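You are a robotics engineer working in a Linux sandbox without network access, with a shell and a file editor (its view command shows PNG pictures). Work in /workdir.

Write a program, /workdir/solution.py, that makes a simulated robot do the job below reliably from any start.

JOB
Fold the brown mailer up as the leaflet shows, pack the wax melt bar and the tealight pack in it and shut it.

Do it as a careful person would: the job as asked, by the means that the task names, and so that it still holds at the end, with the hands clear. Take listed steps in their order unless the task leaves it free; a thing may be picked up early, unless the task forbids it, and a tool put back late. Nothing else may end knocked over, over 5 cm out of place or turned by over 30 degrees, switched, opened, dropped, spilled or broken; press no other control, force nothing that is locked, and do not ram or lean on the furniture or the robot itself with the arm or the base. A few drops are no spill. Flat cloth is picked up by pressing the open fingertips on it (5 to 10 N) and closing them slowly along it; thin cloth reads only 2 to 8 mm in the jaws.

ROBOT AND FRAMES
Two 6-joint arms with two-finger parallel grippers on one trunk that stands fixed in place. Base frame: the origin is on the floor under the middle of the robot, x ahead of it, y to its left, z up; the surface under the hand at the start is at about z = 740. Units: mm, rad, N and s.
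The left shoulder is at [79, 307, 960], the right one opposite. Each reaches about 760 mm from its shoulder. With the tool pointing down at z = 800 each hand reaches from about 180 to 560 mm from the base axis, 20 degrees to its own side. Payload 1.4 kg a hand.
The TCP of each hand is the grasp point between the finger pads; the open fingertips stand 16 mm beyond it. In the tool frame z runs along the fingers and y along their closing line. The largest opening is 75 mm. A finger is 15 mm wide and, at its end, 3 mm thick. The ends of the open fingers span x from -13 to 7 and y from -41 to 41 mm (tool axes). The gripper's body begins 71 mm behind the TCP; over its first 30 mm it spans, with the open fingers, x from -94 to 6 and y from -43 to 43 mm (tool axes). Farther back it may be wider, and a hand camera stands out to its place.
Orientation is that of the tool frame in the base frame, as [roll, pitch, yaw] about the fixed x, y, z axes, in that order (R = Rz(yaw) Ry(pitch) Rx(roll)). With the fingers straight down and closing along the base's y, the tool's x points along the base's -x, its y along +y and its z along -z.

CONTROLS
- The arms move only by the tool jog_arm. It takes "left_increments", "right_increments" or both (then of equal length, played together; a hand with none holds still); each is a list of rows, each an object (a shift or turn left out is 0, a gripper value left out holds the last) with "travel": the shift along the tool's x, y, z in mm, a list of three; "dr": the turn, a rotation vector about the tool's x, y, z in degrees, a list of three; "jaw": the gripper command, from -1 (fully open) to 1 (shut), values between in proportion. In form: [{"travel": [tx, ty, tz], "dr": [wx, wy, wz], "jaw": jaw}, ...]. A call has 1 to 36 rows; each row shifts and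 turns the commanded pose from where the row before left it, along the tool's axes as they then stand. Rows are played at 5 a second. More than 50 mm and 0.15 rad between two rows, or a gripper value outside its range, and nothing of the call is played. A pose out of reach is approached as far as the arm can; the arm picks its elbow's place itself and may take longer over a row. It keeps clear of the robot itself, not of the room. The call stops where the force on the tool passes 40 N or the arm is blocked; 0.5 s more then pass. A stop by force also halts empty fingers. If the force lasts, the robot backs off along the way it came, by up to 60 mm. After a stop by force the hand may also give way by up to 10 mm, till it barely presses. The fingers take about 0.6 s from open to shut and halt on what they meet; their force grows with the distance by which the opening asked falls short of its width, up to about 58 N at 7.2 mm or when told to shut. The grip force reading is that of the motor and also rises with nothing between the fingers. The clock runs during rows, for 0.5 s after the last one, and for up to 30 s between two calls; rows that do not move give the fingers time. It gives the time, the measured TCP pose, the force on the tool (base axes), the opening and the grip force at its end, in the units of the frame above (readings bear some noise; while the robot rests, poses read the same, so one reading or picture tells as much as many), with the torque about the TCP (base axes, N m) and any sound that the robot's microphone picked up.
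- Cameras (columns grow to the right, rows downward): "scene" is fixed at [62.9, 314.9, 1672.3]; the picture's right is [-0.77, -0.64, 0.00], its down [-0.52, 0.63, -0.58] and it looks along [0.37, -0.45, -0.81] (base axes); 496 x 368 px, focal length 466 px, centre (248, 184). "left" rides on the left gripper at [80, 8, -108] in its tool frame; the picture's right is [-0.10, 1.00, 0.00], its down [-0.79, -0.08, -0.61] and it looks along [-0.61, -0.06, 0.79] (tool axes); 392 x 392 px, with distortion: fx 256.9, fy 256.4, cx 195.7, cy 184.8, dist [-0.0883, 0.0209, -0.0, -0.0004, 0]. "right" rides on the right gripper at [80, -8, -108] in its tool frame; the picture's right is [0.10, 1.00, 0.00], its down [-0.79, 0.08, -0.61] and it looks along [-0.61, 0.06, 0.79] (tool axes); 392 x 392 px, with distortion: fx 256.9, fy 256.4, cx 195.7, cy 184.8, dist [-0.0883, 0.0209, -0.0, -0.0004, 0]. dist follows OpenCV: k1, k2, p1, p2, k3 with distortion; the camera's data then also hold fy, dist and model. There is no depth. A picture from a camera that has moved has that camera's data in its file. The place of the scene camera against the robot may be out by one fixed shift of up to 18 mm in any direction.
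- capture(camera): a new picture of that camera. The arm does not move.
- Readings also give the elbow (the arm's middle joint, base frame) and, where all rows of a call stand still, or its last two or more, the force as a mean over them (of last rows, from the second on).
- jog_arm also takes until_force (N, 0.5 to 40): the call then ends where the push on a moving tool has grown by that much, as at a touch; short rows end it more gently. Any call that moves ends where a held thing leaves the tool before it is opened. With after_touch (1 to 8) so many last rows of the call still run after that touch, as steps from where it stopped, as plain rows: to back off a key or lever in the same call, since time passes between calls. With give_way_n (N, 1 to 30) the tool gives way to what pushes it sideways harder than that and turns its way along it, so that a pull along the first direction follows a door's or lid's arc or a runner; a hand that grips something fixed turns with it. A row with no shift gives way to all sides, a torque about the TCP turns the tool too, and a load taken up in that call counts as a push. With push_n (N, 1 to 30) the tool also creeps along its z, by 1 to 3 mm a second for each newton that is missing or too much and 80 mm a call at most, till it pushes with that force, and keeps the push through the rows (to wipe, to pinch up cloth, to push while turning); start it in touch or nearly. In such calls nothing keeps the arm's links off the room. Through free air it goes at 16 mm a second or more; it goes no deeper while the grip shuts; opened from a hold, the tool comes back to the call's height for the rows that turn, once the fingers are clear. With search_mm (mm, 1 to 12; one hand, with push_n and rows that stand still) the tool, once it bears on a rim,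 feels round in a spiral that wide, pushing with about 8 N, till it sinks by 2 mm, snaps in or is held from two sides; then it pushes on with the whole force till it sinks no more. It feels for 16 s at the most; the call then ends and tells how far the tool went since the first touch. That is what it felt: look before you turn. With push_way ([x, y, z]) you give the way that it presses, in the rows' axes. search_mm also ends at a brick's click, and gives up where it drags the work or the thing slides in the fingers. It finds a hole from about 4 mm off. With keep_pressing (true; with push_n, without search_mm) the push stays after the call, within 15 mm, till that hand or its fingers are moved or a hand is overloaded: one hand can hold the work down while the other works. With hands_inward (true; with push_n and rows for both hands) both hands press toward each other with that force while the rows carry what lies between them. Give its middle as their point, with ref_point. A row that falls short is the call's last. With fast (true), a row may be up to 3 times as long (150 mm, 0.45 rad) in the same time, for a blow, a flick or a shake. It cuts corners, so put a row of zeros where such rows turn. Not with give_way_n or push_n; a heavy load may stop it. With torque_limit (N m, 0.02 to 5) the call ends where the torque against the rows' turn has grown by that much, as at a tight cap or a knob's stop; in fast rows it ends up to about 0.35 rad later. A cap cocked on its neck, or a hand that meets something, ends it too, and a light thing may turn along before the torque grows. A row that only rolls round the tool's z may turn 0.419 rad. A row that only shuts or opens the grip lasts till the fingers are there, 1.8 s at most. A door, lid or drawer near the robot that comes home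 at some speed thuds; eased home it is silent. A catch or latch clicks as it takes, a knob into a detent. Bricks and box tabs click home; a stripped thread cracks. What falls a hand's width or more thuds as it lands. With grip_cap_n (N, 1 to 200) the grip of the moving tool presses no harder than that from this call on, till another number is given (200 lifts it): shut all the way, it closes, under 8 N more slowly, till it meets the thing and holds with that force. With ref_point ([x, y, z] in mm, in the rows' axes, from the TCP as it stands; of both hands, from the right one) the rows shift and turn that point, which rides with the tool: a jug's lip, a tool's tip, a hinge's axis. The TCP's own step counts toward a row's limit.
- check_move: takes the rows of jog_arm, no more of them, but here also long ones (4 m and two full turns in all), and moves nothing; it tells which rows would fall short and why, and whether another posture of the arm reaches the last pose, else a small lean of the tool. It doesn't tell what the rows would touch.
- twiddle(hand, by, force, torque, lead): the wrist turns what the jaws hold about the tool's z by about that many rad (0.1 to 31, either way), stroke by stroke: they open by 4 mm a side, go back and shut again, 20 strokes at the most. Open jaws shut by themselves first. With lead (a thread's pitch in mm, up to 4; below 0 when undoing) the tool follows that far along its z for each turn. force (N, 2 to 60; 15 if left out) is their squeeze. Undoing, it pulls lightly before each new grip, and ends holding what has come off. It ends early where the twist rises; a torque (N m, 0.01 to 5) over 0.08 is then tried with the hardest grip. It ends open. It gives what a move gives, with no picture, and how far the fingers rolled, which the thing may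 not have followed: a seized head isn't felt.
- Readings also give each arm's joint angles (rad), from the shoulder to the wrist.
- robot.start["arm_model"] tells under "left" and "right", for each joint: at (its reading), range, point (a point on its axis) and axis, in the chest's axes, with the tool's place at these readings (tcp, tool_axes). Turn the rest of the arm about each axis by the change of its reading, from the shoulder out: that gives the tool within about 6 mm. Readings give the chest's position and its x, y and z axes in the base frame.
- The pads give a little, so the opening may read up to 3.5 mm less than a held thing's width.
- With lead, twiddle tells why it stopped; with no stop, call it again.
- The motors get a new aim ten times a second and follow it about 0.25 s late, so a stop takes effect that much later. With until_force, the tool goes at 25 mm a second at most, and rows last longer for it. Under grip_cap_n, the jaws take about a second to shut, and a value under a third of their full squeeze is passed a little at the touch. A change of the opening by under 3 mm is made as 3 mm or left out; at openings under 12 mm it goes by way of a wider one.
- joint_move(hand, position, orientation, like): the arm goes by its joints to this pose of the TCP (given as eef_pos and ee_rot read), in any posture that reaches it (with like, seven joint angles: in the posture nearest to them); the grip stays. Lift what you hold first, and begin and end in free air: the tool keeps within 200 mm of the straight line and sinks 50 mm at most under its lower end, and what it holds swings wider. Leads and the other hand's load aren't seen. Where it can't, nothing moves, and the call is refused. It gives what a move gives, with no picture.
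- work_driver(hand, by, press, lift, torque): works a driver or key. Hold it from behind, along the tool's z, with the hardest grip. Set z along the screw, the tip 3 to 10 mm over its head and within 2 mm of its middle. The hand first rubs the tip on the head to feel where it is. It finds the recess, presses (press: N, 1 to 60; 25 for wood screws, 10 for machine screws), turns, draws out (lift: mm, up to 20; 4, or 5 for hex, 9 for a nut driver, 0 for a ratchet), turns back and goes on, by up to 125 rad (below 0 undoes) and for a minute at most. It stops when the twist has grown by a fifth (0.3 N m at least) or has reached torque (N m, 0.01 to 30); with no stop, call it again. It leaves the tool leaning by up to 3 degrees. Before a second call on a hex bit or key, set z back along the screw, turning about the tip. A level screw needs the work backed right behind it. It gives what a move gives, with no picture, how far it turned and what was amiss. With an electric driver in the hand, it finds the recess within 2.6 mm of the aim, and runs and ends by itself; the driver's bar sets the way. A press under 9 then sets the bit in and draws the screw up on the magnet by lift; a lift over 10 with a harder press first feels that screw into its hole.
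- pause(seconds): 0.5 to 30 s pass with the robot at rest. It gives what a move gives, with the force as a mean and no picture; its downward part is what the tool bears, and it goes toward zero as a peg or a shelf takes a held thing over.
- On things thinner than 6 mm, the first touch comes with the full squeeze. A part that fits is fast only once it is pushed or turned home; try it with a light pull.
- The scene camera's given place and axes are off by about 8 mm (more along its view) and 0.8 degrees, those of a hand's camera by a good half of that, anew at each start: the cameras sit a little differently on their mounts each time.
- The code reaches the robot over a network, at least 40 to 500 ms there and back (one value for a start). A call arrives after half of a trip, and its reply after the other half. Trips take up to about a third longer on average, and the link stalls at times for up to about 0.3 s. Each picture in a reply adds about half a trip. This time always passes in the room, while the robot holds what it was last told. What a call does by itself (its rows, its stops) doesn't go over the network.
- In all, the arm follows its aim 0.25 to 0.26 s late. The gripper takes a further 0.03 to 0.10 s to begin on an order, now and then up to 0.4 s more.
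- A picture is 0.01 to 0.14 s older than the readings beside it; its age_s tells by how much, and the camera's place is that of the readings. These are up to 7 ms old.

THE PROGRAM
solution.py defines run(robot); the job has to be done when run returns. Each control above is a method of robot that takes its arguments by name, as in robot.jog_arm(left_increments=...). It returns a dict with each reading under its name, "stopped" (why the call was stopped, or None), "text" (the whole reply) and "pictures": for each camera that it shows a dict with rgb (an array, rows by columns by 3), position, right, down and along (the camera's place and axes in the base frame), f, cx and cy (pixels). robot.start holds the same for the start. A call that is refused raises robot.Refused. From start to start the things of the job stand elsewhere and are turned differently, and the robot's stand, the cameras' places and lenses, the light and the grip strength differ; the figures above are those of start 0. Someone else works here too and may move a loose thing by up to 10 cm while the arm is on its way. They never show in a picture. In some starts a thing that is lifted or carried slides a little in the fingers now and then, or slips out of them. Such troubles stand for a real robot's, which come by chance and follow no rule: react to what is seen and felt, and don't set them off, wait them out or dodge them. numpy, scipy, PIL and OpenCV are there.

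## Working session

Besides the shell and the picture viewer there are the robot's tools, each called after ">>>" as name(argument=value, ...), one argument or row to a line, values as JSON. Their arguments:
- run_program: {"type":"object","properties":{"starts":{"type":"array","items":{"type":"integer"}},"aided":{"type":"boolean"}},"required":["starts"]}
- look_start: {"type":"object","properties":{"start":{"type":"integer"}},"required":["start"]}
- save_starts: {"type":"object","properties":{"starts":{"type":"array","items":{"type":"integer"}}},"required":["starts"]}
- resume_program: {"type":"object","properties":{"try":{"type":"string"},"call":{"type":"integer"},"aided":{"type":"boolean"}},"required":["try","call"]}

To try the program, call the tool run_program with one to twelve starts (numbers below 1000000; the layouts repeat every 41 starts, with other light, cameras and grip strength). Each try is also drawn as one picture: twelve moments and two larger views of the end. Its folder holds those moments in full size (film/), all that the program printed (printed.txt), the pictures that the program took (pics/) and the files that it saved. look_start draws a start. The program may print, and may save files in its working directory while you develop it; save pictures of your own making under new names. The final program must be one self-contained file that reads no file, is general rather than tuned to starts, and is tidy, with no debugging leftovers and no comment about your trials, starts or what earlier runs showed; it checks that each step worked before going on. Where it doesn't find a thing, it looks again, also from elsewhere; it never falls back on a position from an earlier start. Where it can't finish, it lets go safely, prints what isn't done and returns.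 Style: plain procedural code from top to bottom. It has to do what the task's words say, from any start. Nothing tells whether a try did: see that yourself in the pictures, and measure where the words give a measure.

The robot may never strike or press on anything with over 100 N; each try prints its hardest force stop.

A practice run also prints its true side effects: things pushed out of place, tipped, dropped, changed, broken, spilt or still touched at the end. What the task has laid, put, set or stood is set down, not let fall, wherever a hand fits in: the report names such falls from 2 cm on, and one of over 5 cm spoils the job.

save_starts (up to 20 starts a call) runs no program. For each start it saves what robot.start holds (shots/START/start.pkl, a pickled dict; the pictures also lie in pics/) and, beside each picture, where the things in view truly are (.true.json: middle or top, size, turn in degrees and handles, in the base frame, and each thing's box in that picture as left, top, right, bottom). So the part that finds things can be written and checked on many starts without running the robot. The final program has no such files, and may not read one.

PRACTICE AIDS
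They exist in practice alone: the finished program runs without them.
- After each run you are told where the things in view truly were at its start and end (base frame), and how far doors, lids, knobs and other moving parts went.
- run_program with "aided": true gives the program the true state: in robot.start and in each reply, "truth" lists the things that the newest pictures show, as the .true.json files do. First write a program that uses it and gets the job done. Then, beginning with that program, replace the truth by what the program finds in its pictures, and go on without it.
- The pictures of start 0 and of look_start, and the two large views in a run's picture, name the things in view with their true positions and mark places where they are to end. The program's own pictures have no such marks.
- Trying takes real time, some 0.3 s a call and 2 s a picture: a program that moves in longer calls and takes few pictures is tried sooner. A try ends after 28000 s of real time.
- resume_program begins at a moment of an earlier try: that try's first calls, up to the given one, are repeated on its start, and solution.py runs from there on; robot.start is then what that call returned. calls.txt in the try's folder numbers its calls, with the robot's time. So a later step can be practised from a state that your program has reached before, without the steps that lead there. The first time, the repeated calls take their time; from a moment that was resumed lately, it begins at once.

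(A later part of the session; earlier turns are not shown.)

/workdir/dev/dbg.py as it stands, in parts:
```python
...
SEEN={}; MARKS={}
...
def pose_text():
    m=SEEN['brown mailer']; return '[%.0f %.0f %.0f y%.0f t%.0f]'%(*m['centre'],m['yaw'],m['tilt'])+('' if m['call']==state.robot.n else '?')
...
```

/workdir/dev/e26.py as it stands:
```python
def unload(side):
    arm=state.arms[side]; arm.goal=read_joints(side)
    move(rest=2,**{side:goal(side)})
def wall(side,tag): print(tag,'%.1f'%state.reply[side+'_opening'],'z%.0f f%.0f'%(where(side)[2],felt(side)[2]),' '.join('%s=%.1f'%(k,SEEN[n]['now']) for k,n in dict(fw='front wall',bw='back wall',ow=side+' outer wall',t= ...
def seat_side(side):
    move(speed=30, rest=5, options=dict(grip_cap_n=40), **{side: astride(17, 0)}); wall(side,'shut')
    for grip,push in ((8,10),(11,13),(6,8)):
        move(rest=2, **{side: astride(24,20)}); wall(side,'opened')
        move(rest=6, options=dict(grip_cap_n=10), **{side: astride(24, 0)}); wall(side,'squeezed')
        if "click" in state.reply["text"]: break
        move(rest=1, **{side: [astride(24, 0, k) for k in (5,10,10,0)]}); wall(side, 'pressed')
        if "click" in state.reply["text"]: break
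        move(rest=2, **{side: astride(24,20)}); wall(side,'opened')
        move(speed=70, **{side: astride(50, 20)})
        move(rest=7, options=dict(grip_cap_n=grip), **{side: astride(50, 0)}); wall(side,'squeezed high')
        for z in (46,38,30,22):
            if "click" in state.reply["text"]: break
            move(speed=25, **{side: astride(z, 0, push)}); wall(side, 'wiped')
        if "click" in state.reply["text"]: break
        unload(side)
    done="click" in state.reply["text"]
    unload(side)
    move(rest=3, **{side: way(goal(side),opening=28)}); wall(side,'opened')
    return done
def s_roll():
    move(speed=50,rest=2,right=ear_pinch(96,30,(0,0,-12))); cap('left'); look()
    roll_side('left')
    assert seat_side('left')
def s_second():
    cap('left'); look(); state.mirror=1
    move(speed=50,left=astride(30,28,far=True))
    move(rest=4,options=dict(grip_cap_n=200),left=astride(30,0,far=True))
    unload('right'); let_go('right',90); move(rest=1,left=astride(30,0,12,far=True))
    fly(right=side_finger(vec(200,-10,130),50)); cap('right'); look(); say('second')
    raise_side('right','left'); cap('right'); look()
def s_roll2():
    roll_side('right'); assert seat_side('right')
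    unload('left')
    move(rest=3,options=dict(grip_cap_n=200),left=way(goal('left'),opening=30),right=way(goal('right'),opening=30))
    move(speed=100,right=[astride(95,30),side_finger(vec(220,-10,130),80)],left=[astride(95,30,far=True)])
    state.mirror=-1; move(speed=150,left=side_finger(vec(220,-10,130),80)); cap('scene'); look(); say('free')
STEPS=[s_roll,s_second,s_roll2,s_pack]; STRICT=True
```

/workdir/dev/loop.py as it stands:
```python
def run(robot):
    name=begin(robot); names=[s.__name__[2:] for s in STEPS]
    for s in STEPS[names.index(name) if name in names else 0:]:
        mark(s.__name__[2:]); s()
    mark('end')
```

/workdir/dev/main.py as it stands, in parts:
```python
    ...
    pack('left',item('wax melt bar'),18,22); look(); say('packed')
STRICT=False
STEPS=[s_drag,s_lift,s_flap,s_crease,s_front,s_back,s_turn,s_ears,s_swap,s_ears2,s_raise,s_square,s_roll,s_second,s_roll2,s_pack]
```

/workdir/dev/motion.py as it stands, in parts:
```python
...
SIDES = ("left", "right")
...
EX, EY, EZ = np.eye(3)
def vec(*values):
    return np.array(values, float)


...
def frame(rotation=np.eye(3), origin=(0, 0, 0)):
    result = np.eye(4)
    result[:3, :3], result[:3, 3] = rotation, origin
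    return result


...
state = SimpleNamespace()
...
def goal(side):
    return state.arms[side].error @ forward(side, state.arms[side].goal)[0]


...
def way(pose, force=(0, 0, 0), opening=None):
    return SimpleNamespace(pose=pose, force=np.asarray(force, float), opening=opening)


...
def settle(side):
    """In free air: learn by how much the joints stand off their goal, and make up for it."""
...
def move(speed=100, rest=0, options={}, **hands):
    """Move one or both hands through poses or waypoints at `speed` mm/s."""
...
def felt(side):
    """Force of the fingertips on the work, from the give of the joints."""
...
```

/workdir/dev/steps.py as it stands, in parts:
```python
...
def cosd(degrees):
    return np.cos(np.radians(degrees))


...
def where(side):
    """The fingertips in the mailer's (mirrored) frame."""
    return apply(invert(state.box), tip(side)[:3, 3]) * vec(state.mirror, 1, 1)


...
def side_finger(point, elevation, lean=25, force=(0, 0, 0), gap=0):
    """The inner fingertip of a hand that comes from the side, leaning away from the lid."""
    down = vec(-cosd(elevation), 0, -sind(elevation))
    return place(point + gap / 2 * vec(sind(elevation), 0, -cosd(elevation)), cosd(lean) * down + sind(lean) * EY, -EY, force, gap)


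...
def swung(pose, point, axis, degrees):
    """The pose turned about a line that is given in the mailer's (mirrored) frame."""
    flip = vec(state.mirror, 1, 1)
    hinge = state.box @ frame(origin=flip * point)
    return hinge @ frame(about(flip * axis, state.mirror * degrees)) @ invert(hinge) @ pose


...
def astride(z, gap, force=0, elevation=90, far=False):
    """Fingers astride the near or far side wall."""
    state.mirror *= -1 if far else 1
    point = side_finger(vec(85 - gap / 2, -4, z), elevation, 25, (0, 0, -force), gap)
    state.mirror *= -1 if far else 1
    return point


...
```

>>> resume_program(
  try="058_start35",
  call=169,
  aided=true,
)

```text
start 35: the program crashed; ended at 428 s after 43 calls; force stops 0; side effects: order box right back ear is still touched; picture: runs/063_start35/film.png
truly, at the start (base frame, mm): brown mailer middle [486.0, 11.0, 741.0], turned -92.0 degrees; wax melt bar middle [470.0, 294.0, 749.0], turned -107.0 degrees; brown mailer inside top [490.0, 10.0, 743.0], turned -92.0 degrees; tealight pack middle [482.0, -339.0, 749.0], turned -95.0 degrees; brown mailer left front ear middle [407.0, 120.0, 741.0], turned to -0.0 degrees (shut 90.0, open 0.0); brown mailer front wall middle [403.0, 13.0, 741.0], turned to 0.0 degrees (shut 90.0, open 0.0); brown mailer left outer wall middle [489.0, 130.0, 741.0], turned to -0.0 degrees (shut 90.0, open 0.0); brown mailer left wall top middle [490.0, 165.0, 741.0], turned to -0.0 degrees (shut 90.0, open 0.0); brown mailer left inner wall middle [491.0, 199.0, 741.0], turned to -0.0 degrees (shut 90.0, open 0.0); brown mailer right front ear middle [401.0, -95.0, 741.0], turned to -0.0 degrees (shut 90.0, open 0.0); brown mailer left back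 ear middle [570.0, 116.0, 741.0], turned to 0.0 degrees (shut 90.0, open 0.0); brown mailer back wall middle [569.0, 8.0, 741.0], turned to -0.0 degrees (shut 90.0, open 0.0); brown mailer right outer wall middle [482.0, -109.0, 741.0], turned to -0.0 degrees (shut 90.0, open 0.0); brown mailer right wall top middle [481.0, -144.0, 741.0], turned to -0.0 degrees (shut 90.0, open 0.0); brown mailer right back ear middle [564.0, -99.0, 741.0], turned to 0.0 degrees (shut 90.0, open 0.0); brown mailer right inner wall middle [480.0, -178.0, 741.0], turned to -0.0 degrees (shut 90.0, open 0.0)
truly, at the end (base frame, mm): brown mailer middle [437.0, -55.0, 742.0], turned -82.0 degrees; wax melt bar middle [463.0, 216.0, 749.0], turned -106.0 degrees; brown mailer left wall top middle [424.0, 29.0, 805.0], turned to 77.2 degrees (shut 90.0, open 0.0); brown mailer right back ear middle [479.0, -135.0, 773.0], turned to 91.0 degrees (shut 90.0, open 0.0); brown mailer left inner wall middle [425.0, 25.0, 775.0], turned to 101.9 degrees (shut 90.0, open 0.0); brown mailer left outer wall middle [424.0, 32.0, 773.0], turned to 89.6 degrees (shut 90.0, open 0.0); brown mailer left front ear middle [393.0, 24.0, 773.0], turned to 89.4 degrees (shut 90.0, open 0.0); brown mailer right front ear middle [418.0, -146.0, 773.0], turned to 86.2 degrees (shut 90.0, open 0.0); brown mailer left back ear middle [454.0, 33.0, 773.0], turned to 89.4 degrees (shut 90.0, open 0.0); brown mailer right outer wall middle [454.0, -174.0, 742.0], turned to 0.2 degrees (shut 90.0, open 0.0); brown mailer right wall top middle [459.0, -209.0, 742.0], turned to 0.0 degrees (shut 90.0, open 0.0); brown mailer right lid wing middle [526.0, -143.0, 850.0], turned to 0.2 degrees (shut 90.0, open 0.0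); brown mailer back wall middle [489.0, -48.0, 773.0], turned to 86.9 degrees (shut 90.0, open 0.0); brown mailer left lid wing middle [498.0, 55.0, 849.0], turned to -1.4 degrees (shut 90.0, open 0.0); brown mailer front wall middle [383.0, -63.0, 773.0], turned to 84.8 degrees (shut 90.0, open 0.0); brown mailer right inner wall middle [464.0, -242.0, 742.0], turned to -0.0 degrees (shut 90.0, open 0.0)
truly, parts that move: brown mailer left front ear turns from 90 (shut) to 0 (open) degrees: -0 at the start, -0 to 90.1 on the way, 89.4 at the end; brown mailer front wall turns from 90 (shut) to 0 (open) degrees: 0 at the start, 0 to 85.3 on the way, 84.8 at the end; brown mailer left outer wall turns from 90 (shut) to 0 (open) degrees: -0 at the start, -0 to 90.4 on the way, 89.6 at the end; brown mailer left wall top turns from 90 (shut) to 0 (open) degrees: -0 at the start, -0 to 95.1 on the way, 77.2 at the end; brown mailer left inner wall turns from 90 (shut) to 0 (open) degrees: -0 at the start, -0 to 111.3 on the way, 101.9 at the end; brown mailer right front ear turns from 90 (shut) to 0 (open) degrees: -0 at the start, -0 to 86.2 on the way, 86.2 at the end; brown mailer left back ear turns from 90 (shut) to 0 (open) degrees: 0 at the start, 0 to 90 on the way, 89.4 at the end; brown mailer back wall turns from 90 (shut) to 0 (open) degrees: -0 at the start, -0 to 91.9 on the way, 86.9 at the end
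742 y-82 t0] bw=87 fw=85 lbe=90 lfe=90 liw=14 llw=-2 low=90 lt=18 l=-22 rbe=90 rfe=86 tf=64
level l goal [-66.  -4.  54.] err [0.8 3.9 6.2] felt [ 3.3  1.8 -8. ] [437 -55 741 y-82 t0] lt=65
65 l goal [-74.5  -4.   13.5] err [0.2 4.7 9.4] felt [ 0.4  0.2 -3.4] [437 -55 741 y-82 t0] liw=58 lt=95
shut 8.4 z24 f-1 fw=84.9 bw=86.6 ow=90.0 t=69.4 iw=110.6
opened 20.6 z25 f4 fw=84.9 bw=86.6 ow=89.3 t=71.0 iw=101.0
squeezed 9.2 z26 f4 fw=84.9 bw=86.6 ow=89.9 t=70.1 iw=109.9
pressed 9.2 z25 f4 fw=84.9 bw=86.6 ow=89.9 t=70.1 iw=109.9
opened 20.2 z25 f3 fw=84.9 bw=86.6 ow=89.8 t=69.6 iw=109.0
squeezed high 8.6 z52 f3 fw=84.9 bw=86.6 ow=90.1 t=68.7 iw=111.3
wiped 8.6 z49 f-15 fw=84.9 bw=86.6 ow=90.1 t=68.8 iw=111.2
wiped 8.6 z49 f-18 fw=84.9 bw=86.7 ow=90.3 t=68.7 iw=111.2
wiped 8.6 z49 f-22 fw=84.9 bw=86.7 ow=90.4 t=69.0 iw=111.0
wiped 8.8 z48 f-26 fw=84.9 bw=86.7 ow=90.4 t=70.5 iw=109.5
opened 19.7 z27 f-6 fw=84.9 bw=86.6 ow=89.8 t=72.2 iw=106.9
squeezed 9.0 z26 f-6 fw=84.9 bw=86.7 ow=89.8 t=74.4 iw=105.8
pressed 9.0 z26 f-6 fw=84.9 bw=86.7 ow=89.8 t=74.4 iw=105.8
opened 19.9 z27 f-6 fw=84.9 bw=86.7 ow=89.7 t=74.5 iw=104.6
squeezed high 8.8 z51 f3 fw=84.9 bw=86.8 ow=89.8 t=74.5 iw=105.7
wiped 8.8 z48 f-19 fw=84.9 bw=86.7 ow=89.8 t=74.2 iw=105.9
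wiped 8.8 z48 f-22 fw=84.9 bw=86.8 ow=89.8 t=74.1 iw=106.0
wiped 8.8 z47 f-26 fw=84.9 bw=86.8 ow=89.9 t=74.1 iw=106.0
wiped 9.0 z46 f-29 fw=84.9 bw=86.8 ow=90.0 t=75.3 iw=104.9
opened 19.9 z27 f-4 fw=84.8 bw=86.8 ow=89.7 t=75.8 iw=103.4
squeezed 9.0 z26 f-3 fw=84.8 bw=86.8 ow=89.8 t=76.7 iw=103.6
pressed 9.0 z26 f-4 fw=84.8 bw=86.8 ow=89.8 t=76.8 iw=103.5
opened 19.9 z26 f-4 fw=84.8 bw=86.8 ow=89.7 t=76.7 iw=102.5
squeezed high 9.0 z53 f3 fw=84.8 bw=86.8 ow=90.0 t=76.9 iw=103.4
wiped 9.0 z51 f-14 fw=84.8 bw=86.9 ow=90.1 t=76.8 iw=103.5
wiped 9.0 z50 f-17 fw=84.8 bw=86.9 ow=90.3 t=76.5 iw=103.7
wiped 9.0 z50 f-20 fw=84.8 bw=86.9 ow=90.4 t=76.9 iw=103.3
wiped 9.0 z49 f-24 fw=84.8 bw=86.9 ow=90.4 t=77.4 iw=102.8
opened 27.9 z52 f-3 fw=84.8 bw=86.9 ow=89.6 t=77.2 iw=101.9
Traceback (most recent call last):
  File "solution.py", line 856, in run
    mark(s.__name__[2:]); s()
                          ~^^
  File "solution.py", line 838, in s_roll
    assert seat_side('left')
           ~~~~~~~~~^^^^^^^^
AssertionError
```

```bash
cd /workdir/dev; python3 - <<'P'
s=open('e26.py').read()
a=s.index('def seat_side'); b=s.index('def s_roll')
s=s[:a]+'''def seat_side(side):
    move(speed=30, rest=5, options=dict(grip_cap_n=40), **{side: astride(17, 0)}); wall(side,'shut')
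    for push in (14,18,18):
        move(speed=80, **{side: [astride(85,24),astride(24,24)] if where(side)[2]>50 else astride(24,20)},rest=2); wall(side,'opened')
        move(rest=6, options=dict(grip_cap_n=10), **{side: astride(24, 0)}); wall(side,'squeezed')
        if "click" in state.reply["text"]: break
        x=where(side)[0]-85; print('x',x)
        move(rest=1, **{side: [astride(24, 0, k) for k in (6,12,12,0)]}); wall(side, 'pressed')
        if "click" in state.reply["text"]: break
        move(rest=2, **{side: astride(24,20)}); wall(side,'opened')
        move(speed=90, **{side: astride(80, 20)})
        top=lambda z,f=0: side_finger(vec(82.5+x,-4,z),90,25,(0,0,-f),0)
        move(rest=3, **{side: top(76)}); settle(side); print(where(side))
        move(speed=30,rest=2, **{side: [top(66),top(66,push/2),top(66,push)]}); wall(side,'top'); print(where(side))
        done="click" in state.reply["text"]
        move(speed=60,**{side:[top(66),top(85)]}); wall(side,'off')
        if done: return True
    done="click" in state.reply["text"]
    unload(side)
    move(rest=3, **{side: way(goal(side),opening=28)}); wall(side,'opened')
    return done
'''+s[b:]
s=s.replace("    move(speed=50,left=astride(30,28,far=True))\n","    move(speed=70,left=[astride(85,28,far=True),astride(30,28,far=True)])\n")
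s=s.replace("right=[astride(95,30),side","right=[astride(95,30),astride(95,30),side")
open('e26.py','w').write(s)
P
./b.sh -r 058 roll motion.py dbg.py steps.py main.py e26.py loop.py
```

```text
resume 058_start35 call 169
```

>>> resume_program(
  try="058_start35",
  call=169,
  aided=true,
)

```text
start 35: the program crashed; ended at 497 s after 78 calls; force stops 0; side effects: order box left side is still touched; order box left inner is still touched; picture: runs/064_start35/film.png
truly, at the start (base frame, mm): brown mailer middle [486.0, 11.0, 741.0], turned -92.0 degrees; wax melt bar middle [470.0, 294.0, 749.0], turned -107.0 degrees; brown mailer inside top [490.0, 10.0, 743.0], turned -92.0 degrees; tealight pack middle [482.0, -339.0, 749.0], turned -95.0 degrees; brown mailer left front ear middle [407.0, 120.0, 741.0], turned to -0.0 degrees (shut 90.0, open 0.0); brown mailer front wall middle [403.0, 13.0, 741.0], turned to 0.0 degrees (shut 90.0, open 0.0); brown mailer left outer wall middle [489.0, 130.0, 741.0], turned to -0.0 degrees (shut 90.0, open 0.0); brown mailer left wall top middle [490.0, 165.0, 741.0], turned to -0.0 degrees (shut 90.0, open 0.0); brown mailer left inner wall middle [491.0, 199.0, 741.0], turned to -0.0 degrees (shut 90.0, open 0.0); brown mailer right front ear middle [401.0, -95.0, 741.0], turned to -0.0 degrees (shut 90.0, open 0.0); brown mailer left back ear middle [570.0, 116.0, 741.0], turned to 0.0 degrees (shut 90.0, open 0.0); brown mailer back wall middle [569.0, 8.0, 741.0], turned to -0.0 degrees (shut 90.0, open 0.0); brown mailer right outer wall middle [482.0, -109.0, 741.0], turned to -0.0 degrees (shut 90.0, open 0.0); brown mailer right wall top middle [481.0, -144.0, 741.0], turned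 to -0.0 degrees (shut 90.0, open 0.0); brown mailer right back ear middle [564.0, -99.0, 741.0], turned to 0.0 degrees (shut 90.0, open 0.0); brown mailer right inner wall middle [480.0, -178.0, 741.0], turned to -0.0 degrees (shut 90.0, open 0.0)
truly, at the end (base frame, mm): brown mailer middle [442.0, -55.0, 741.0], turned -79.0 degrees; wax melt bar middle [463.0, 216.0, 749.0], turned -106.0 degrees; brown mailer inside top [446.0, -55.0, 743.0], turned -79.0 degrees; tealight pack middle [477.0, -306.0, 749.0], turned -93.0 degrees; brown mailer left inner wall middle [426.0, 25.0, 775.0], turned to 97.7 degrees (shut 90.0, open 0.0); brown mailer left outer wall middle [425.0, 31.0, 773.0], turned to 90.1 degrees (shut 90.0, open 0.0); brown mailer left wall top middle [425.0, 28.0, 805.0], turned to 82.7 degrees (shut 90.0, open 0.0); brown mailer left front ear middle [396.0, 22.0, 772.0], turned to 89.6 degrees (shut 90.0, open 0.0); brown mailer right inner wall middle [461.0, -150.0, 806.0], turned to 64.9 degrees (shut 90.0, open 0.0); brown mailer right front ear middle [430.0, -145.0, 772.0], turned to 88.7 degrees (shut 90.0, open 0.0); brown mailer right wall top middle [467.0, -180.0, 794.0], turned to 47.2 degrees (shut 90.0, open 0.0); brown mailer right outer wall middle [463.0, -161.0, 766.0], turned to 51.6 degrees (shut 90.0, open 0.0); brown mailer right back ear middle [488.0, -135.0, 772.0], turned to 84.6 degrees (shut 90.0, open 0.0); brown mailer front wall middle [391.0, -65.0, 773.0], turned to 88.9 degrees (shut 90.0, open 0.0); brown mailer right lid wing middle [534.0, -139.0, 850.0], turned to 0.2 degrees (shut 90.0, open 0.0); brown mailer back wall middle [494.0, -45.0, 773.0], turned to 87.8 degrees (shut 90.0, open 0.0)
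truly, parts that move: brown mailer left front ear turns from 90 (shut) to 0 (open) degrees: -0 at the start, -0 to 90.1 on the way, 89.6 at the end; brown mailer front wall turns from 90 (shut) to 0 (open) degrees: 0 at the start, 0 to 88.9 on the way, 88.9 at the end; brown mailer left outer wall turns from 90 (shut) to 0 (open) degrees: -0 at the start, -0 to 90.4 on the way, 90.1 at the end; brown mailer left wall top turns from 90 (shut) to 0 (open) degrees: -0 at the start, -0 to 95.3 on the way, 82.7 at the end; brown mailer left inner wall turns from 90 (shut) to 0 (open) degrees: -0 at the start, -0 to 110.2 on the way, 97.7 at the end; brown mailer right front ear turns from 90 (shut) to 0 (open) degrees: -0 at the start, -0 to 113.1 on the way, 88.7 at the end; brown mailer left back ear turns from 90 (shut) to 0 (open) degrees: 0 at the start, 0 to 90 on the way, 89.6 at the end; brown mailer back wall turns from 90 (shut) to 0 (open) degrees: -0 at the start, -0 to 91.9 on the way, 87.8 at the end
353936176187517
SOUND heard: click
pressed 9.2 z24 f-4 fw=88.0 bw=86.8 ow=89.7 t=81.3 iw=99.0
opened 28.3 z24 f-4 fw=88.2 bw=86.9 ow=89.6 t=80.7 iw=98.5
second [438 -56 742 y-81 t1] fw=88 liw=98 lt=82 rbe=81
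lifted [437 -56 755 y-82 t9] 
scooped [437 -58 742 y-82 t0] riw=7 row=14 rt=8
up [438 -56 742 y-81 t0] rbe=90 rfe=90 riw=-0 row=90 rt=0
over r goal [81. -4. 75.] err [ 3.3 -2.4 -2.4] felt [-3.1  2.5 -1.6] [439 -56 742 y-80 t0] riw=13 rt=29
level r goal [66. -4. 54.] err [ 0.3  1.4 -0.6] felt [-0.5  0.1 -3.1] [439 -56 741 y-80 t0] riw=11 rt=80
65 r goal [74.5 -4.  13.5] err [-1.5  3.5  6.7] felt [ 0.2  0.5 -4. ] [439 -56 741 y-80 t0] riw=53 rt=99
shut 9.0 z22 f3 fw=88.5 bw=87.2 ow=90.3 t=69.6 iw=110.5
opened 20.2 z22 f7 fw=88.5 bw=87.2 ow=89.9 t=69.4 iw=109.3
squeezed 9.4 z24 f6 fw=88.5 bw=87.2 ow=90.3 t=69.3 iw=110.8
x 1.4296633013208435
pressed 9.4 z23 f6 fw=88.5 bw=87.3 ow=90.3 t=69.4 iw=110.6
opened 20.6 z23 f6 fw=88.5 bw=87.3 ow=89.5 t=71.0 iw=103.1
[86.1  0.  76.5]
top 0.0 z64 f-18 fw=88.6 bw=87.3 ow=51.3 t=54.1 iw=65.1
[85.6 -4.9 63.8]
off 0.0 z86 f5 fw=88.6 bw=87.3 ow=51.2 t=54.0 iw=64.9
opened 23.7 z65 f-30 fw=88.6 bw=87.3 ow=54.0 t=36.3 iw=83.3
squeezed 0.0 z64 f-29 fw=88.6 bw=87.3 ow=55.3 t=36.0 iw=83.5
x -10.319360313389765
pressed 0.0 z64 f-29 fw=88.6 bw=87.3 ow=55.8 t=34.0 iw=85.4
opened 19.9 z64 f-28 fw=88.7 bw=87.3 ow=56.7 t=34.4 iw=84.9
[69.6 -1.9 78.6]
top 0.0 z64 f-23 fw=88.7 bw=87.3 ow=52.9 t=38.1 iw=81.7
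[ 71.6 -10.1  63.8]
off 0.0 z81 f7 fw=88.7 bw=87.3 ow=51.6 t=47.3 iw=65.0
opened 23.7 z64 f-30 fw=88.7 bw=87.3 ow=53.4 t=34.7 iw=85.1
squeezed 0.0 z64 f-29 fw=88.7 bw=87.3 ow=54.9 t=34.5 iw=85.1
x -11.452250350467054
pressed 0.0 z64 f-29 fw=88.8 bw=87.3 ow=55.3 t=34.5 iw=85.1
opened 19.9 z64 f-29 fw=88.8 bw=87.3 ow=56.2 t=34.4 iw=85.1
[71.  -4.2 79.3]
top 0.0 z65 f-23 fw=88.9 bw=87.3 ow=52.6 t=39.7 iw=80.1
[71.6 -6.8 64.6]
off 0.0 z82 f6 fw=88.9 bw=87.3 ow=51.6 t=47.2 iw=65.0
opened 27.9 z82 f5 fw=88.9 bw=87.3 ow=51.6 t=47.2 iw=64.9
Traceback (most recent call last):
  File "solution.py", line 857, in run
    mark(s.__name__[2:]); s()
                          ~^^
  File "solution.py", line 848, in s_roll2
    roll_side('right'); assert seat_side('right')
                               ~~~~~~~~~^^^^^^^^^
AssertionError
```

```bash
cd /workdir/dev; cut -c1-150 ../runs/064_start35/printed.txt | sed -n 4,24p
```

```text
shut 8.4 z24 f-1 fw=84.9 bw=86.6 ow=90.0 t=69.9 iw=110.2
opened 19.5 z24 f3 fw=84.9 bw=86.6 ow=89.8 t=69.7 iw=108.9
squeezed 9.0 z25 f4 fw=84.9 bw=86.6 ow=90.0 t=70.0 iw=110.1
x 1.414891101580892
pressed 9.0 z25 f3 fw=84.9 bw=86.6 ow=90.0 t=69.9 iw=110.1
opened 19.9 z26 f3 fw=84.9 bw=86.6 ow=89.8 t=69.7 iw=108.8
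[82.9  2.5 80.4]
top 0.0 z67 f-18 fw=84.9 bw=86.6 ow=89.8 t=70.3 iw=108.0
[86.8 -3.6 66.6]
off 0.0 z82 f6 fw=84.9 bw=86.6 ow=89.8 t=69.9 iw=108.3
opened 23.9 z27 f-5 fw=84.9 bw=86.6 ow=89.8 t=69.8 iw=108.2
squeezed 9.9 z27 f-5 fw=84.9 bw=86.6 ow=90.2 t=69.0 iw=109.4
x 0.8950883274399786
pressed 9.2 z27 f-5 fw=84.9 bw=86.7 ow=89.9 t=70.2 iw=109.8
opened 20.2 z27 f-5 fw=84.9 bw=86.7 ow=89.8 t=69.6 iw=109.2
[82.2  0.4 82.2]
top 0.0 z66 f-22 fw=84.9 bw=86.7 ow=89.8 t=70.5 iw=108.0
[85.6 -4.7 66.2]
off 0.0 z83 f4 fw=84.9 bw=86.7 ow=89.8 t=69.8 iw=108.6
opened 23.9 z25 f-5 fw=84.9 bw=86.7 ow=89.8 t=69.7 iw=108.5
squeezed 9.2 z25 f-5 fw=84.9 bw=86.7 ow=90.0 t=70.0 iw=110.0
```

```bash
cd /workdir/dev; python3 - <<'P'
s=open('e26.py').read()
a=s.index('def seat_side'); b=s.index('def s_roll')
s=s[:a]+'''def tabx(side):
    o,t,i=[SEEN[side+n]['now'] for n in (' outer wall',' wall top',' inner wall')]
    return 88.2+63.1*cosd(o)+7*cosd(o+t)+63.8*cosd(o+t+i),t
def wall(side,tag): print(tag,'g%.1f F%.0f'%(state.reply[side+'_opening'],state.reply[side+'_finger_force']),'z%.0f f%.0f'%(where(side)[2],felt(side)[2]),'x=%.2f t=%.1f'%tabx(side),end=' | ')
def seat_side(side):
    move(speed=30, rest=5, options=dict(grip_cap_n=200), **{side: astride(17, 0)}); wall(side,'shut')
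    unload(side); grip=goal(side); z0=where(side)[2]
    at=lambda z,g,f=0: way(frame(origin=(0,0,z-z0))@grip,(0,0,-f),g)
    for g in (9.8,9.2,8.6,8.0):
        print()
        move(speed=60, **{side: [at(where(side)[2],16),at(44,16)]}); wall(side,'up')
        move(rest=4, **{side: at(44,g)}); wall(side,'in')
        for z in (34,24,14):
            move(speed=20, **{side: at(z,g,5)}); wall(side,'w')
            if "click" in state.reply["text"]: break
        done="click" in state.reply["text"]
        unload(side)
        if done: break
    move(rest=3, **{side: way(goal(side),opening=28)}); wall(side,'opened'); print()
    return done
'''+s[b:]
s=s.replace("left=[astride(85,28,far=True),astride(30,28,far=True)]","left=astride(30,28,far=True)")
open('e26.py','w').write(s)
P
./b.sh -r 058 roll motion.py dbg.py steps.py main.py e26.py loop.py
```

```text
resume 058_start35 call 169
```

>>> resume_program(
  try="058_start35",
  call=169,
  aided=true,
)

```text
start 35: the program crashed; ended at 384 s after 17 calls; force stops 0; side effects: order box right back ear is still touched; order box left side is still touched; order box left inner is still touched; picture: runs/065_start35/film.png
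truly, at the start (base frame, mm): brown mailer middle [486.0, 11.0, 741.0], turned -92.0 degrees; wax melt bar middle [470.0, 294.0, 749.0], turned -107.0 degrees; brown mailer inside top [490.0, 10.0, 743.0], turned -92.0 degrees; tealight pack middle [482.0, -339.0, 749.0], turned -95.0 degrees; brown mailer left front ear middle [407.0, 120.0, 741.0], turned to -0.0 degrees (shut 90.0, open 0.0); brown mailer front wall middle [403.0, 13.0, 741.0], turned to 0.0 degrees (shut 90.0, open 0.0); brown mailer left outer wall middle [489.0, 130.0, 741.0], turned to -0.0 degrees (shut 90.0, open 0.0); brown mailer left wall top middle [490.0, 165.0, 741.0], turned to -0.0 degrees (shut 90.0, open 0.0); brown mailer left inner wall middle [491.0, 199.0, 741.0], turned to -0.0 degrees (shut 90.0, open 0.0); brown mailer right front ear middle [401.0, -95.0, 741.0], turned to -0.0 degrees (shut 90.0, open 0.0); brown mailer left back ear middle [570.0, 116.0, 741.0], turned to 0.0 degrees (shut 90.0, open 0.0); brown mailer back wall middle [569.0, 8.0, 741.0], turned to -0.0 degrees (shut 90.0, open 0.0); brown mailer right outer wall middle [482.0, -109.0, 741.0], turned to -0.0 degrees (shut 90.0, open 0.0); brown mailer right wall top middle [481.0, -144.0, 741.0], turned to -0.0 degrees (shut 90.0, open 0.0); brown mailer right back ear middle [564.0, -99.0, 741.0], turned to 0.0 degrees (shut 90.0, open 0.0); brown mailer right inner wall middle [480.0, -178.0, 741.0], turned to -0.0 degrees (shut 90.0, open 0.0)
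truly, at the end (base frame, mm): brown mailer middle [435.0, -58.0, 742.0], turned -81.0 degrees; wax melt bar middle [463.0, 216.0, 749.0], turned -106.0 degrees; brown mailer left wall top middle [421.0, 26.0, 806.0], turned to 69.0 degrees (shut 90.0, open 0.0); brown mailer left inner wall middle [422.0, 23.0, 776.0], turned to 111.0 degrees (shut 90.0, open 0.0); brown mailer left outer wall middle [421.0, 30.0, 773.0], turned to 90.0 degrees (shut 90.0, open 0.0); brown mailer right back ear middle [479.0, -135.0, 773.0], turned to 92.2 degrees (shut 90.0, open 0.0); brown mailer left front ear middle [390.0, 21.0, 774.0], turned to 89.5 degrees (shut 90.0, open 0.0); brown mailer left back ear middle [452.0, 31.0, 773.0], turned to 89.5 degrees (shut 90.0, open 0.0); brown mailer right front ear middle [418.0, -148.0, 774.0], turned to 86.2 degrees (shut 90.0, open 0.0); brown mailer right outer wall middle [455.0, -176.0, 742.0], turned to 0.2 degrees (shut 90.0, open 0.0); brown mailer right wall top middle [461.0, -210.0, 742.0], turned to 0.0 degrees (shut 90.0, open 0.0); brown mailer right lid wing middle [527.0, -144.0, 850.0], turned to 0.2 degrees (shut 90.0, open 0.0); brown mailer back wall middle [488.0, -49.0, 773.0], turned to 86.7 degrees (shut 90.0, open 0.0); brown mailer left lid wing middle [495.0, 54.0, 849.0], turned to -1.5 degrees (shut 90.0, open 0.0); brown mailer front wall middle [382.0, -66.0, 773.0], turned to 84.7 degrees (shut 90.0, open 0.0); brown mailer right inner wall middle [466.0, -244.0, 742.0], turned to -0.0 degrees (shut 90.0, open 0.0)
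truly, parts that move: brown mailer left front ear turns from 90 (shut) to 0 (open) degrees: -0 at the start, -0 to 90.1 on the way, 89.5 at the end; brown mailer front wall turns from 90 (shut) to 0 (open) degrees: 0 at the start, 0 to 85.3 on the way, 84.7 at the end; brown mailer left outer wall turns from 90 (shut) to 0 (open) degrees: -0 at the start, -0 to 90.4 on the way, 90 at the end; brown mailer left wall top turns from 90 (shut) to 0 (open) degrees: -0 at the start, -0 to 95.3 on the way, 69 at the end; brown mailer left inner wall turns from 90 (shut) to 0 (open) degrees: -0 at the start, -0 to 111.3 on the way, 111 at the end; brown mailer right front ear turns from 90 (shut) to 0 (open) degrees: -0 at the start, -0 to 86.2 on the way, 86.2 at the end; brown mailer left back ear turns from 90 (shut) to 0 (open) degrees: 0 at the start, 0 to 90 on the way, 89.5 at the end; brown mailer back wall turns from 90 (shut) to 0 (open) degrees: -0 at the start, -0 to 91.9 on the way, 86.7 at the end
over l goal [-81.  -4.  75.] err [-1.6  3.5  3.9] felt [ 6.6  3.  -4. ] [437 -55 742 y-82 t0] bw=87 fw=85 lbe=90 lfe=90 liw=14 llw=-2 low=90 lt=18 l=-22 rbe=90 rfe=86 tf=64
level l goal [-66.  -4.  54.] err [0.7 4.1 6.2] felt [ 3.   1.6 -7.7] [437 -55 741 y-82 t0] lt=65
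65 l goal [-74.5  -4.   13.5] err [ 1.4  4.6 10.6] felt [ 0.4  0.4 -3.8] [437 -55 741 y-82 t0] liw=54 lt=95
shut g8.4 F57 z25 f-1 x=81.79 t=68.8 | 
up g12.8 F2 z41 f6 x=73.66 t=72.6 | in g11.3 F8 z43 f5 x=74.71 t=70.4 | w g11.3 F8 z41 f-11 x=74.82 t=70.2 | w g11.5 F8 z39 f-15 x=75.05 t=70.2 | w g12.0 F11 z36 f-18 x=75.05 t=69.9 | 
up g16.0 F2 z40 f5 x=68.30 t=70.1 | STOP stopped in row 4 (left hand): the held thing left the tool; the commanded pose is now the measured one
Traceback (most recent call last):
  File "solution.py", line 856, in run
    mark(s.__name__[2:]); s()
                          ~^^
  File "solution.py", line 838, in s_roll
    assert seat_side('left')
           ~~~~~~~~~^^^^^^^^
  File "solution.py", line 826, in seat_side
    move(rest=4, **{side: at(44,g)}); wall(side,'in')
    ~~~~^^^^^^^^^^^^^^^^^^^^^^^^^^^^
  File "solution.py", line 278, in move
    return play({side: part + [part[-1]] * rest for side, part in rows.items()}, **options)
  File "solution.py", line 254, in play
    if STRICT: raise Trouble(fault)
               ^^^^^^^^^^^^^^^^^^^^
<run_path>.Trouble: stopped in row 4 (left hand): the held thing left the tool; the commanded pose is now the measured one
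```

```bash
cd /workdir/dev; python3 - <<'P'
s=open('e26.py').read()
a=s.index('    for g in (9.8'); b=s.index("    move(rest=3, **{side: way(goal(side),opening=28)}); wall(side,'opened'); print()")
s=s[:a]+'''    for g in (10.2,9.7,9.2,8.7,8.2,9.4,8.9):
        print()
        move(speed=60,rest=2, **{side: at(20,15)}); wall(side,'up')
        move(rest=3, **{side: at(20,g)}); wall(side,'in')
        done="click" in state.reply["text"]
        if not done:
            move(speed=20, **{side: [at(20,g,4),at(19,g,8),at(18,g,9),at(18,g,9),at(20,g,0)]}); wall(side,'w')
            done="click" in state.reply["text"]
        if done: break
'''+s[b:]
s=s.replace("STRICT=True","STRICT=False")
open('e26.py','w').write(s)
P
./b.sh -r 058 roll motion.py dbg.py steps.py main.py e26.py loop.py
```

```text
resume 058_start35 call 169
```

>>> resume_program(
  try="058_start35",
  call=169,
  aided=true,
)

```text
start 35: the program crashed; ended at 415 s after 31 calls; force stops 0; side effects: order box right back ear is still touched; picture: runs/066_start35/film.png
truly, at the start (base frame, mm): brown mailer middle [486.0, 11.0, 741.0], turned -92.0 degrees; wax melt bar middle [470.0, 294.0, 749.0], turned -107.0 degrees; brown mailer inside top [490.0, 10.0, 743.0], turned -92.0 degrees; tealight pack middle [482.0, -339.0, 749.0], turned -95.0 degrees; brown mailer left front ear middle [407.0, 120.0, 741.0], turned to -0.0 degrees (shut 90.0, open 0.0); brown mailer front wall middle [403.0, 13.0, 741.0], turned to 0.0 degrees (shut 90.0, open 0.0); brown mailer left outer wall middle [489.0, 130.0, 741.0], turned to -0.0 degrees (shut 90.0, open 0.0); brown mailer left wall top middle [490.0, 165.0, 741.0], turned to -0.0 degrees (shut 90.0, open 0.0);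 brown mailer left inner wall middle [491.0, 199.0, 741.0], turned to -0.0 degrees (shut 90.0, open 0.0); brown mailer right front ear middle [401.0, -95.0, 741.0], turned to -0.0 degrees (shut 90.0, open 0.0); brown mailer left back ear middle [570.0, 116.0, 741.0], turned to 0.0 degrees (shut 90.0, open 0.0); brown mailer back wall middle [569.0, 8.0, 741.0], turned to -0.0 degrees (shut 90.0, open 0.0); brown mailer right outer wall middle [482.0, -109.0, 741.0], turned to -0.0 degrees (shut 90.0, open 0.0); brown mailer right wall top middle [481.0, -144.0, 741.0], turned to -0.0 degrees (shut 90.0, open 0.0); brown mailer right back ear middle [564.0, -99.0, 741.0], turned to 0.0 degrees (shut 90.0, open 0.0); brown mailer right inner wall middle [480.0, -178.0, 741.0], turned to -0.0 degrees (shut 90.0, open 0.0)
truly, at the end (base frame, mm): brown mailer middle [436.0, -53.0, 742.0], turned -82.0 degrees; wax melt bar middle [463.0, 216.0, 749.0], turned -106.0 degrees; brown mailer left outer wall middle [423.0, 34.0, 774.0], turned to 89.6 degrees (shut 90.0, open 0.0); brown mailer left inner wall middle [424.0, 27.0, 776.0], turned to 100.4 degrees (shut 90.0, open 0.0); brown mailer left front ear middle [392.0, 27.0, 774.0], turned to 89.4 degrees (shut 90.0, open 0.0); brown mailer right back ear middle [478.0, -133.0, 773.0], turned to 90.5 degrees (shut 90.0, open 0.0); brown mailer left back ear middle [454.0, 35.0, 774.0], turned to 89.4 degrees (shut 90.0, open 0.0); brown mailer left wall top middle [424.0, 31.0, 806.0], turned to 78.8 degrees (shut 90.0, open 0.0); brown mailer right front ear middle [417.0, -143.0, 774.0], turned to 86.2 degrees (shut 90.0, open 0.0); brown mailer right outer wall middle [453.0, -172.0, 742.0], turned to 0.7 degrees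 (shut 90.0, open 0.0); brown mailer right wall top middle [458.0, -206.0, 742.0], turned to 0.0 degrees (shut 90.0, open 0.0); brown mailer right lid wing middle [526.0, -142.0, 849.0], turned to 0.2 degrees (shut 90.0, open 0.0); brown mailer back wall middle [489.0, -46.0, 773.0], turned to 86.4 degrees (shut 90.0, open 0.0); brown mailer front wall middle [382.0, -61.0, 773.0], turned to 84.7 degrees (shut 90.0, open 0.0); brown mailer right inner wall middle [463.0, -240.0, 742.0], turned to -0.0 degrees (shut 90.0, open 0.0); brown mailer left lid wing middle [498.0, 57.0, 850.0], turned to -1.4 degrees (shut 90.0, open 0.0)
truly, parts that move: brown mailer left front ear turns from 90 (shut) to 0 (open) degrees: -0 at the start, -0 to 90.1 on the way, 89.4 at the end; brown mailer front wall turns from 90 (shut) to 0 (open) degrees: 0 at the start, 0 to 85.3 on the way, 84.7 at the end; brown mailer left outer wall turns from 90 (shut) to 0 (open) degrees: -0 at the start, -0 to 90.4 on the way, 89.6 at the end; brown mailer left wall top turns from 90 (shut) to 0 (open) degrees: -0 at the start, -0 to 95.3 on the way, 78.8 at the end; brown mailer left inner wall turns from 90 (shut) to 0 (open) degrees: -0 at the start, -0 to 111.6 on the way, 100.4 at the end; brown mailer right front ear turns from 90 (shut) to 0 (open) degrees: -0 at the start, -0 to 86.2 on the way, 86.2 at the end; brown mailer left back ear turns from 90 (shut) to 0 (open) degrees: 0 at the start, 0 to 90 on the way, 89.4 at the end; brown mailer back wall turns from 90 (shut) to 0 (open) degrees: -0 at the start, -0 to 91.9 on the way, 86.4 at the end
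over l goal [-81.  -4.  75.] err [-1.6  3.5  3.9] felt [ 6.6  3.  -4. ] [437 -55 742 y-82 t0] bw=87 fw=85 lbe=90 lfe=90 liw=14 llw=-2 low=90 lt=18 l=-22 rbe=90 rfe=86 tf=64
level l goal [-66.  -4.  54.] err [0.7 4.1 6.2] felt [ 3.   1.6 -7.7] [437 -55 741 y-82 t0] lt=65
65 l goal [-74.5  -4.   13.5] err [ 1.4  4.6 10.6] felt [ 0.4  0.4 -3.8] [437 -55 741 y-82 t0] liw=54 lt=95
shut g8.4 F57 z25 f-1 x=81.79 t=68.8 | 
up g15.5 F0 z25 f-5 x=72.74 t=70.8 | STOP stopped in row 2 (left hand): the held thing left the tool; the commanded pose is now the measured one
in g8.4 F57 z25 f-1 x=81.80 t=68.5 | w g8.4 F57 z25 f0 x=81.80 t=68.5 | 
up g16.2 F0 z25 f1 x=72.43 t=70.4 | STOP stopped in row 3 (left hand): the held thing left the tool; the commanded pose is now the measured one
in g11.8 F4 z25 f-1 x=78.77 t=69.2 | w g9.4 F4 z13 f7 x=81.66 t=71.9 | 
up g15.5 F0 z13 f7 x=80.52 t=72.6 | in g9.4 F3 z13 f7 x=81.71 t=73.6 | w g9.4 F3 z13 f7 x=81.73 t=76.5 | 
up g14.5 F0 z13 f7 x=80.40 t=76.4 | STOP stopped in row 2 (left hand): the held thing left the tool; the commanded pose is now the measured one
in g12.8 F0 z13 f-1 x=80.50 t=76.6 | STOP stopped in row 2 (left hand): the held thing left the tool; the commanded pose is now the measured one
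w g9.2 F4 z13 f-1 x=81.70 t=77.5 | 
up g15.3 F0 z19 f5 x=80.49 t=77.3 | in g8.6 F35 z19 f5 x=81.70 t=77.5 | w g8.6 F34 z19 f5 x=81.70 t=77.5 | 
up g14.7 F0 z19 f5 x=80.49 t=77.3 | in g9.7 F2 z19 f5 x=81.37 t=77.6 | w g9.7 F1 z14 f7 x=81.55 t=79.3 | 
up g14.7 F0 z13 f7 x=80.44 t=78.9 | in g9.4 F2 z13 f7 x=81.66 t=79.1 | w g8.4 F56 z12 f7 x=81.76 t=79.4 | opened g28.3 F0 z11 f7 x=80.45 t=78.8 | 
Traceback (most recent call last):
  File "solution.py", line 855, in run
    mark(s.__name__[2:]); s()
                          ~^^
  File "solution.py", line 837, in s_roll
    assert seat_side('left')
           ~~~~~~~~~^^^^^^^^
AssertionError
```

```bash
cd /workdir/dev; python3 - <<'P'
s=open('e26.py').read()
a=s.index('def seat_side'); b=s.index('def s_roll')
s=s[:a]+'''def seat_side(side):
    holder=SIDES[side=='left']
    move(speed=30, rest=5, options=dict(grip_cap_n=200), **{side: astride(17, 0)}); wall(side,'shut')
    unload(side); x0=where(side)[0]-5
    out=state.box[:3,0]*state.mirror; held=goal(holder)
    def at(x,z,f=(0,0,0)): return side_finger(vec(x0+x,-4,z),97,25,f,26)
    done=False
    for fx,fz in ((7,2),(10,4),(12,7)):
        print()
        move(speed=60,rest=1, **{side: at(-4,18)}); wall(side,'open')
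        for f in ((fx/2,0,0),(fx,0,-fz/2),(fx,0,-fz),(fx,0,-0.9*fx)):
            move(rest=2, **{side: at(0,18,f), holder: way(held,-0.6*f[0]*out-14*EZ)}); wall(side,'p'); print(pose_text(),end='')
            if "click" in state.reply["text"]: done=True; break
        move(rest=1,**{side: at(-1,18), holder: way(held,-12*EZ)})
        if done: break
    move(rest=1, **{side: astride(24,28)}); wall(side,'opened'); print()
    return done
'''+s[b:]
open('e26.py','w').write(s)
P
./b.sh -r 058 roll motion.py dbg.py steps.py main.py e26.py loop.py
```

```text
resume 058_start35 call 169
```

>>> resume_program(
  try="058_start35",
  call=169,
  aided=true,
)

```text
start 35: the program crashed; ended at 398 s after 28 calls; force stops 0; side effects: order box right back ear is still touched; order box left inner is still touched; picture: runs/067_start35/film.png
truly, at the start (base frame, mm): brown mailer middle [486.0, 11.0, 741.0], turned -92.0 degrees; wax melt bar middle [470.0, 294.0, 749.0], turned -107.0 degrees; brown mailer inside top [490.0, 10.0, 743.0], turned -92.0 degrees; tealight pack middle [482.0, -339.0, 749.0], turned -95.0 degrees; brown mailer left front ear middle [407.0, 120.0, 741.0], turned to -0.0 degrees (shut 90.0, open 0.0); brown mailer front wall middle [403.0, 13.0, 741.0], turned to 0.0 degrees (shut 90.0, open 0.0); brown mailer left outer wall middle [489.0, 130.0, 741.0], turned to -0.0 degrees (shut 90.0, open 0.0); brown mailer left wall top middle [490.0, 165.0, 741.0], turned to -0.0 degrees (shut 90.0, open 0.0); brown mailer left inner wall middle [491.0, 199.0, 741.0], turned to -0.0 degrees (shut 90.0, open 0.0); brown mailer right front ear middle [401.0, -95.0, 741.0], turned to -0.0 degrees (shut 90.0, open 0.0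); brown mailer left back ear middle [570.0, 116.0, 741.0], turned to 0.0 degrees (shut 90.0, open 0.0); brown mailer back wall middle [569.0, 8.0, 741.0], turned to -0.0 degrees (shut 90.0, open 0.0); brown mailer right outer wall middle [482.0, -109.0, 741.0], turned to -0.0 degrees (shut 90.0, open 0.0); brown mailer right wall top middle [481.0, -144.0, 741.0], turned to -0.0 degrees (shut 90.0, open 0.0); brown mailer right back ear middle [564.0, -99.0, 741.0], turned to 0.0 degrees (shut 90.0, open 0.0); brown mailer right inner wall middle [480.0, -178.0, 741.0], turned to -0.0 degrees (shut 90.0, open 0.0)
truly, at the end (base frame, mm): brown mailer middle [434.0, -52.0, 741.0], turned -84.0 degrees; wax melt bar middle [463.0, 216.0, 749.0], turned -106.0 degrees; brown mailer left inner wall middle [426.0, 22.0, 777.0], turned to 91.4 degrees (shut 90.0, open 0.0); brown mailer left outer wall middle [425.0, 36.0, 773.0], turned to 88.8 degrees (shut 90.0, open 0.0); brown mailer left front ear middle [393.0, 29.0, 773.0], turned to 89.3 degrees (shut 90.0, open 0.0); brown mailer right back ear middle [474.0, -135.0, 773.0], turned to 86.9 degrees (shut 90.0, open 0.0); brown mailer left wall top middle [425.0, 33.0, 806.0], turned to 73.8 degrees (shut 90.0, open 0.0); brown mailer right front ear middle [411.0, -142.0, 773.0], turned to 86.2 degrees (shut 90.0, open 0.0); brown mailer left back ear middle [456.0, 36.0, 773.0], turned to 89.3 degrees (shut 90.0, open 0.0); brown mailer right outer wall middle [447.0, -172.0, 742.0], turned to 0.2 degrees (shut 90.0, open 0.0); brown mailer right wall top middle [450.0, -206.0, 742.0], turned to 0.0 degrees (shut 90.0, open 0.0); brown mailer front wall middle [380.0, -58.0, 773.0], turned to 84.8 degrees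 (shut 90.0, open 0.0); brown mailer right lid wing middle [521.0, -144.0, 849.0], turned to 0.2 degrees (shut 90.0, open 0.0); brown mailer back wall middle [487.0, -47.0, 773.0], turned to 86.3 degrees (shut 90.0, open 0.0); brown mailer right inner wall middle [454.0, -240.0, 742.0], turned to -0.0 degrees (shut 90.0, open 0.0); brown mailer left lid wing middle [500.0, 55.0, 849.0], turned to -1.4 degrees (shut 90.0, open 0.0)
truly, parts that move: brown mailer left front ear turns from 90 (shut) to 0 (open) degrees: -0 at the start, -0 to 90.1 on the way, 89.3 at the end; brown mailer front wall turns from 90 (shut) to 0 (open) degrees: 0 at the start, 0 to 85.3 on the way, 84.8 at the end; brown mailer left outer wall turns from 90 (shut) to 0 (open) degrees: -0 at the start, -0 to 90.4 on the way, 88.8 at the end; brown mailer left wall top turns from 90 (shut) to 0 (open) degrees: -0 at the start, -0 to 95.2 on the way, 73.8 at the end; brown mailer left inner wall turns from 90 (shut) to 0 (open) degrees: -0 at the start, -0 to 110.9 on the way, 91.4 at the end; brown mailer right front ear turns from 90 (shut) to 0 (open) degrees: -0 at the start, -0 to 86.2 on the way, 86.2 at the end; brown mailer left back ear turns from 90 (shut) to 0 (open) degrees: 0 at the start, 0 to 90 on the way, 89.3 at the end; brown mailer back wall turns from 90 (shut) to 0 (open) degrees: -0 at the start, -0 to 91.9 on the way, 86.3 at the end
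over l goal [-81.  -4.  75.] err [-1.6  3.5  3.9] felt [ 6.6  3.  -4. ] [437 -55 742 y-82 t0] bw=87 fw=85 lbe=90 lfe=90 liw=14 llw=-2 low=90 lt=18 l=-22 rbe=90 rfe=86 tf=64
level l goal [-66.  -4.  54.] err [1.6 4.3 6.5] felt [ 3.   1.6 -7.9] [437 -55 741 y-82 t0] lt=64
65 l goal [-74.5  -4.   13.5] err [ 1.2  4.7 10.5] felt [ 0.4  0.3 -3.6] [436 -55 741 y-82 t0] liw=55 lt=95
shut g8.4 F57 z25 f-1 x=81.77 t=69.2 | 
open g26.5 F1 z29 f-1 x=63.39 t=72.6 | p g26.7 F1 z26 f-1 x=71.81 t=75.1 | [436 -56 741 y-82 t0]p g26.9 F4 z26 f-3 x=72.04 t=74.9 | [436 -56 741 y-82 t0]p g26.9 F3 z26 f-3 x=72.16 t=74.7 | [436 -56 741 y-82 t0]p g26.9 F3 z25 f-7 x=72.27 t=74.6 | [436 -56 741 y-82 t0]
open g26.5 F0 z29 f-2 x=65.92 t=73.3 | p g26.9 F2 z27 f-2 x=72.16 t=74.6 | [436 -56 741 y-82 t0]p g27.1 F4 z27 f-4 x=72.84 t=73.8 | [437 -56 741 y-82 t0]p g27.3 F4 z27 f-5 x=73.18 t=73.5 | [437 -55 741 y-82 t0]p g27.1 F4 z25 f-10 x=73.52 t=73.4 | [437 -55 741 y-82 t0]
open g26.5 F1 z28 f-2 x=66.58 t=72.7 | p g26.9 F3 z26 f-2 x=72.04 t=74.9 | [437 -55 741 y-82 t0]p g27.3 F5 z25 f-5 x=72.61 t=74.4 | [437 -55 741 y-82 t0]STOP stopped in row 3 (left hand): the arm was blocked; the commanded pose is now the measured one
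p g26.5 F0 z26 f-1 x=72.84 t=73.8 | [437 -55 741 y-82 t0]STOP stopped in row 6 (left hand): the arm was blocked; the commanded pose is now the measured one
p g26.5 F0 z22 f-1 x=73.53 t=73.0 | [434 -52 742 y-84 t0]opened g26.5 F0 z20 f1 x=65.79 t=73.8 | 
Traceback (most recent call last):
  File "solution.py", line 857, in run
    mark(s.__name__[2:]); s()
                          ~^^
  File "solution.py", line 839, in s_roll
    assert seat_side('left')
           ~~~~~~~~~^^^^^^^^
AssertionError
```

```bash
cd /workdir/dev; python3 - <<'P'
s=open('e26.py').read()
a=s.index('def seat_side'); b=s.index('def s_roll')
s=s[:a]+'''def seat_side(side):
    move(speed=30, rest=5, options=dict(grip_cap_n=200), **{side: astride(17, 0)}); wall(side,'shut')
    unload(side); grip=goal(side); x0,_,z0=where(side)
    def at(tw,f,g=0): return way(swung(grip,vec(x0,0,45),EY,tw),(0,0,-f),g)
    done=False
    for cap_,push in ((10,0),(10,12),(10,16)):
        print()
        move(rest=1,**{side: at(0,0,14)})
        move(rest=5,options=dict(grip_cap_n=cap_), **{side: at(6,0)}); wall(side,'in')
        for tw in (6,4.5,3,2,1,0,-1):
            move(rest=1, **{side: at(tw,push)}); wall(side,str(tw))
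            if "click" in state.reply["text"]: done=True; break
        move(rest=1,**{side: at(0,0)})
        if done: break
    move(rest=1, **{side: astride(24,28)}); wall(side,'opened'); print()
    return done
'''+s[b:]
open('e26.py','w').write(s)
P
./b.sh -r 058 roll motion.py dbg.py steps.py main.py e26.py loop.py
```

```text
resume 058_start35 call 169
```

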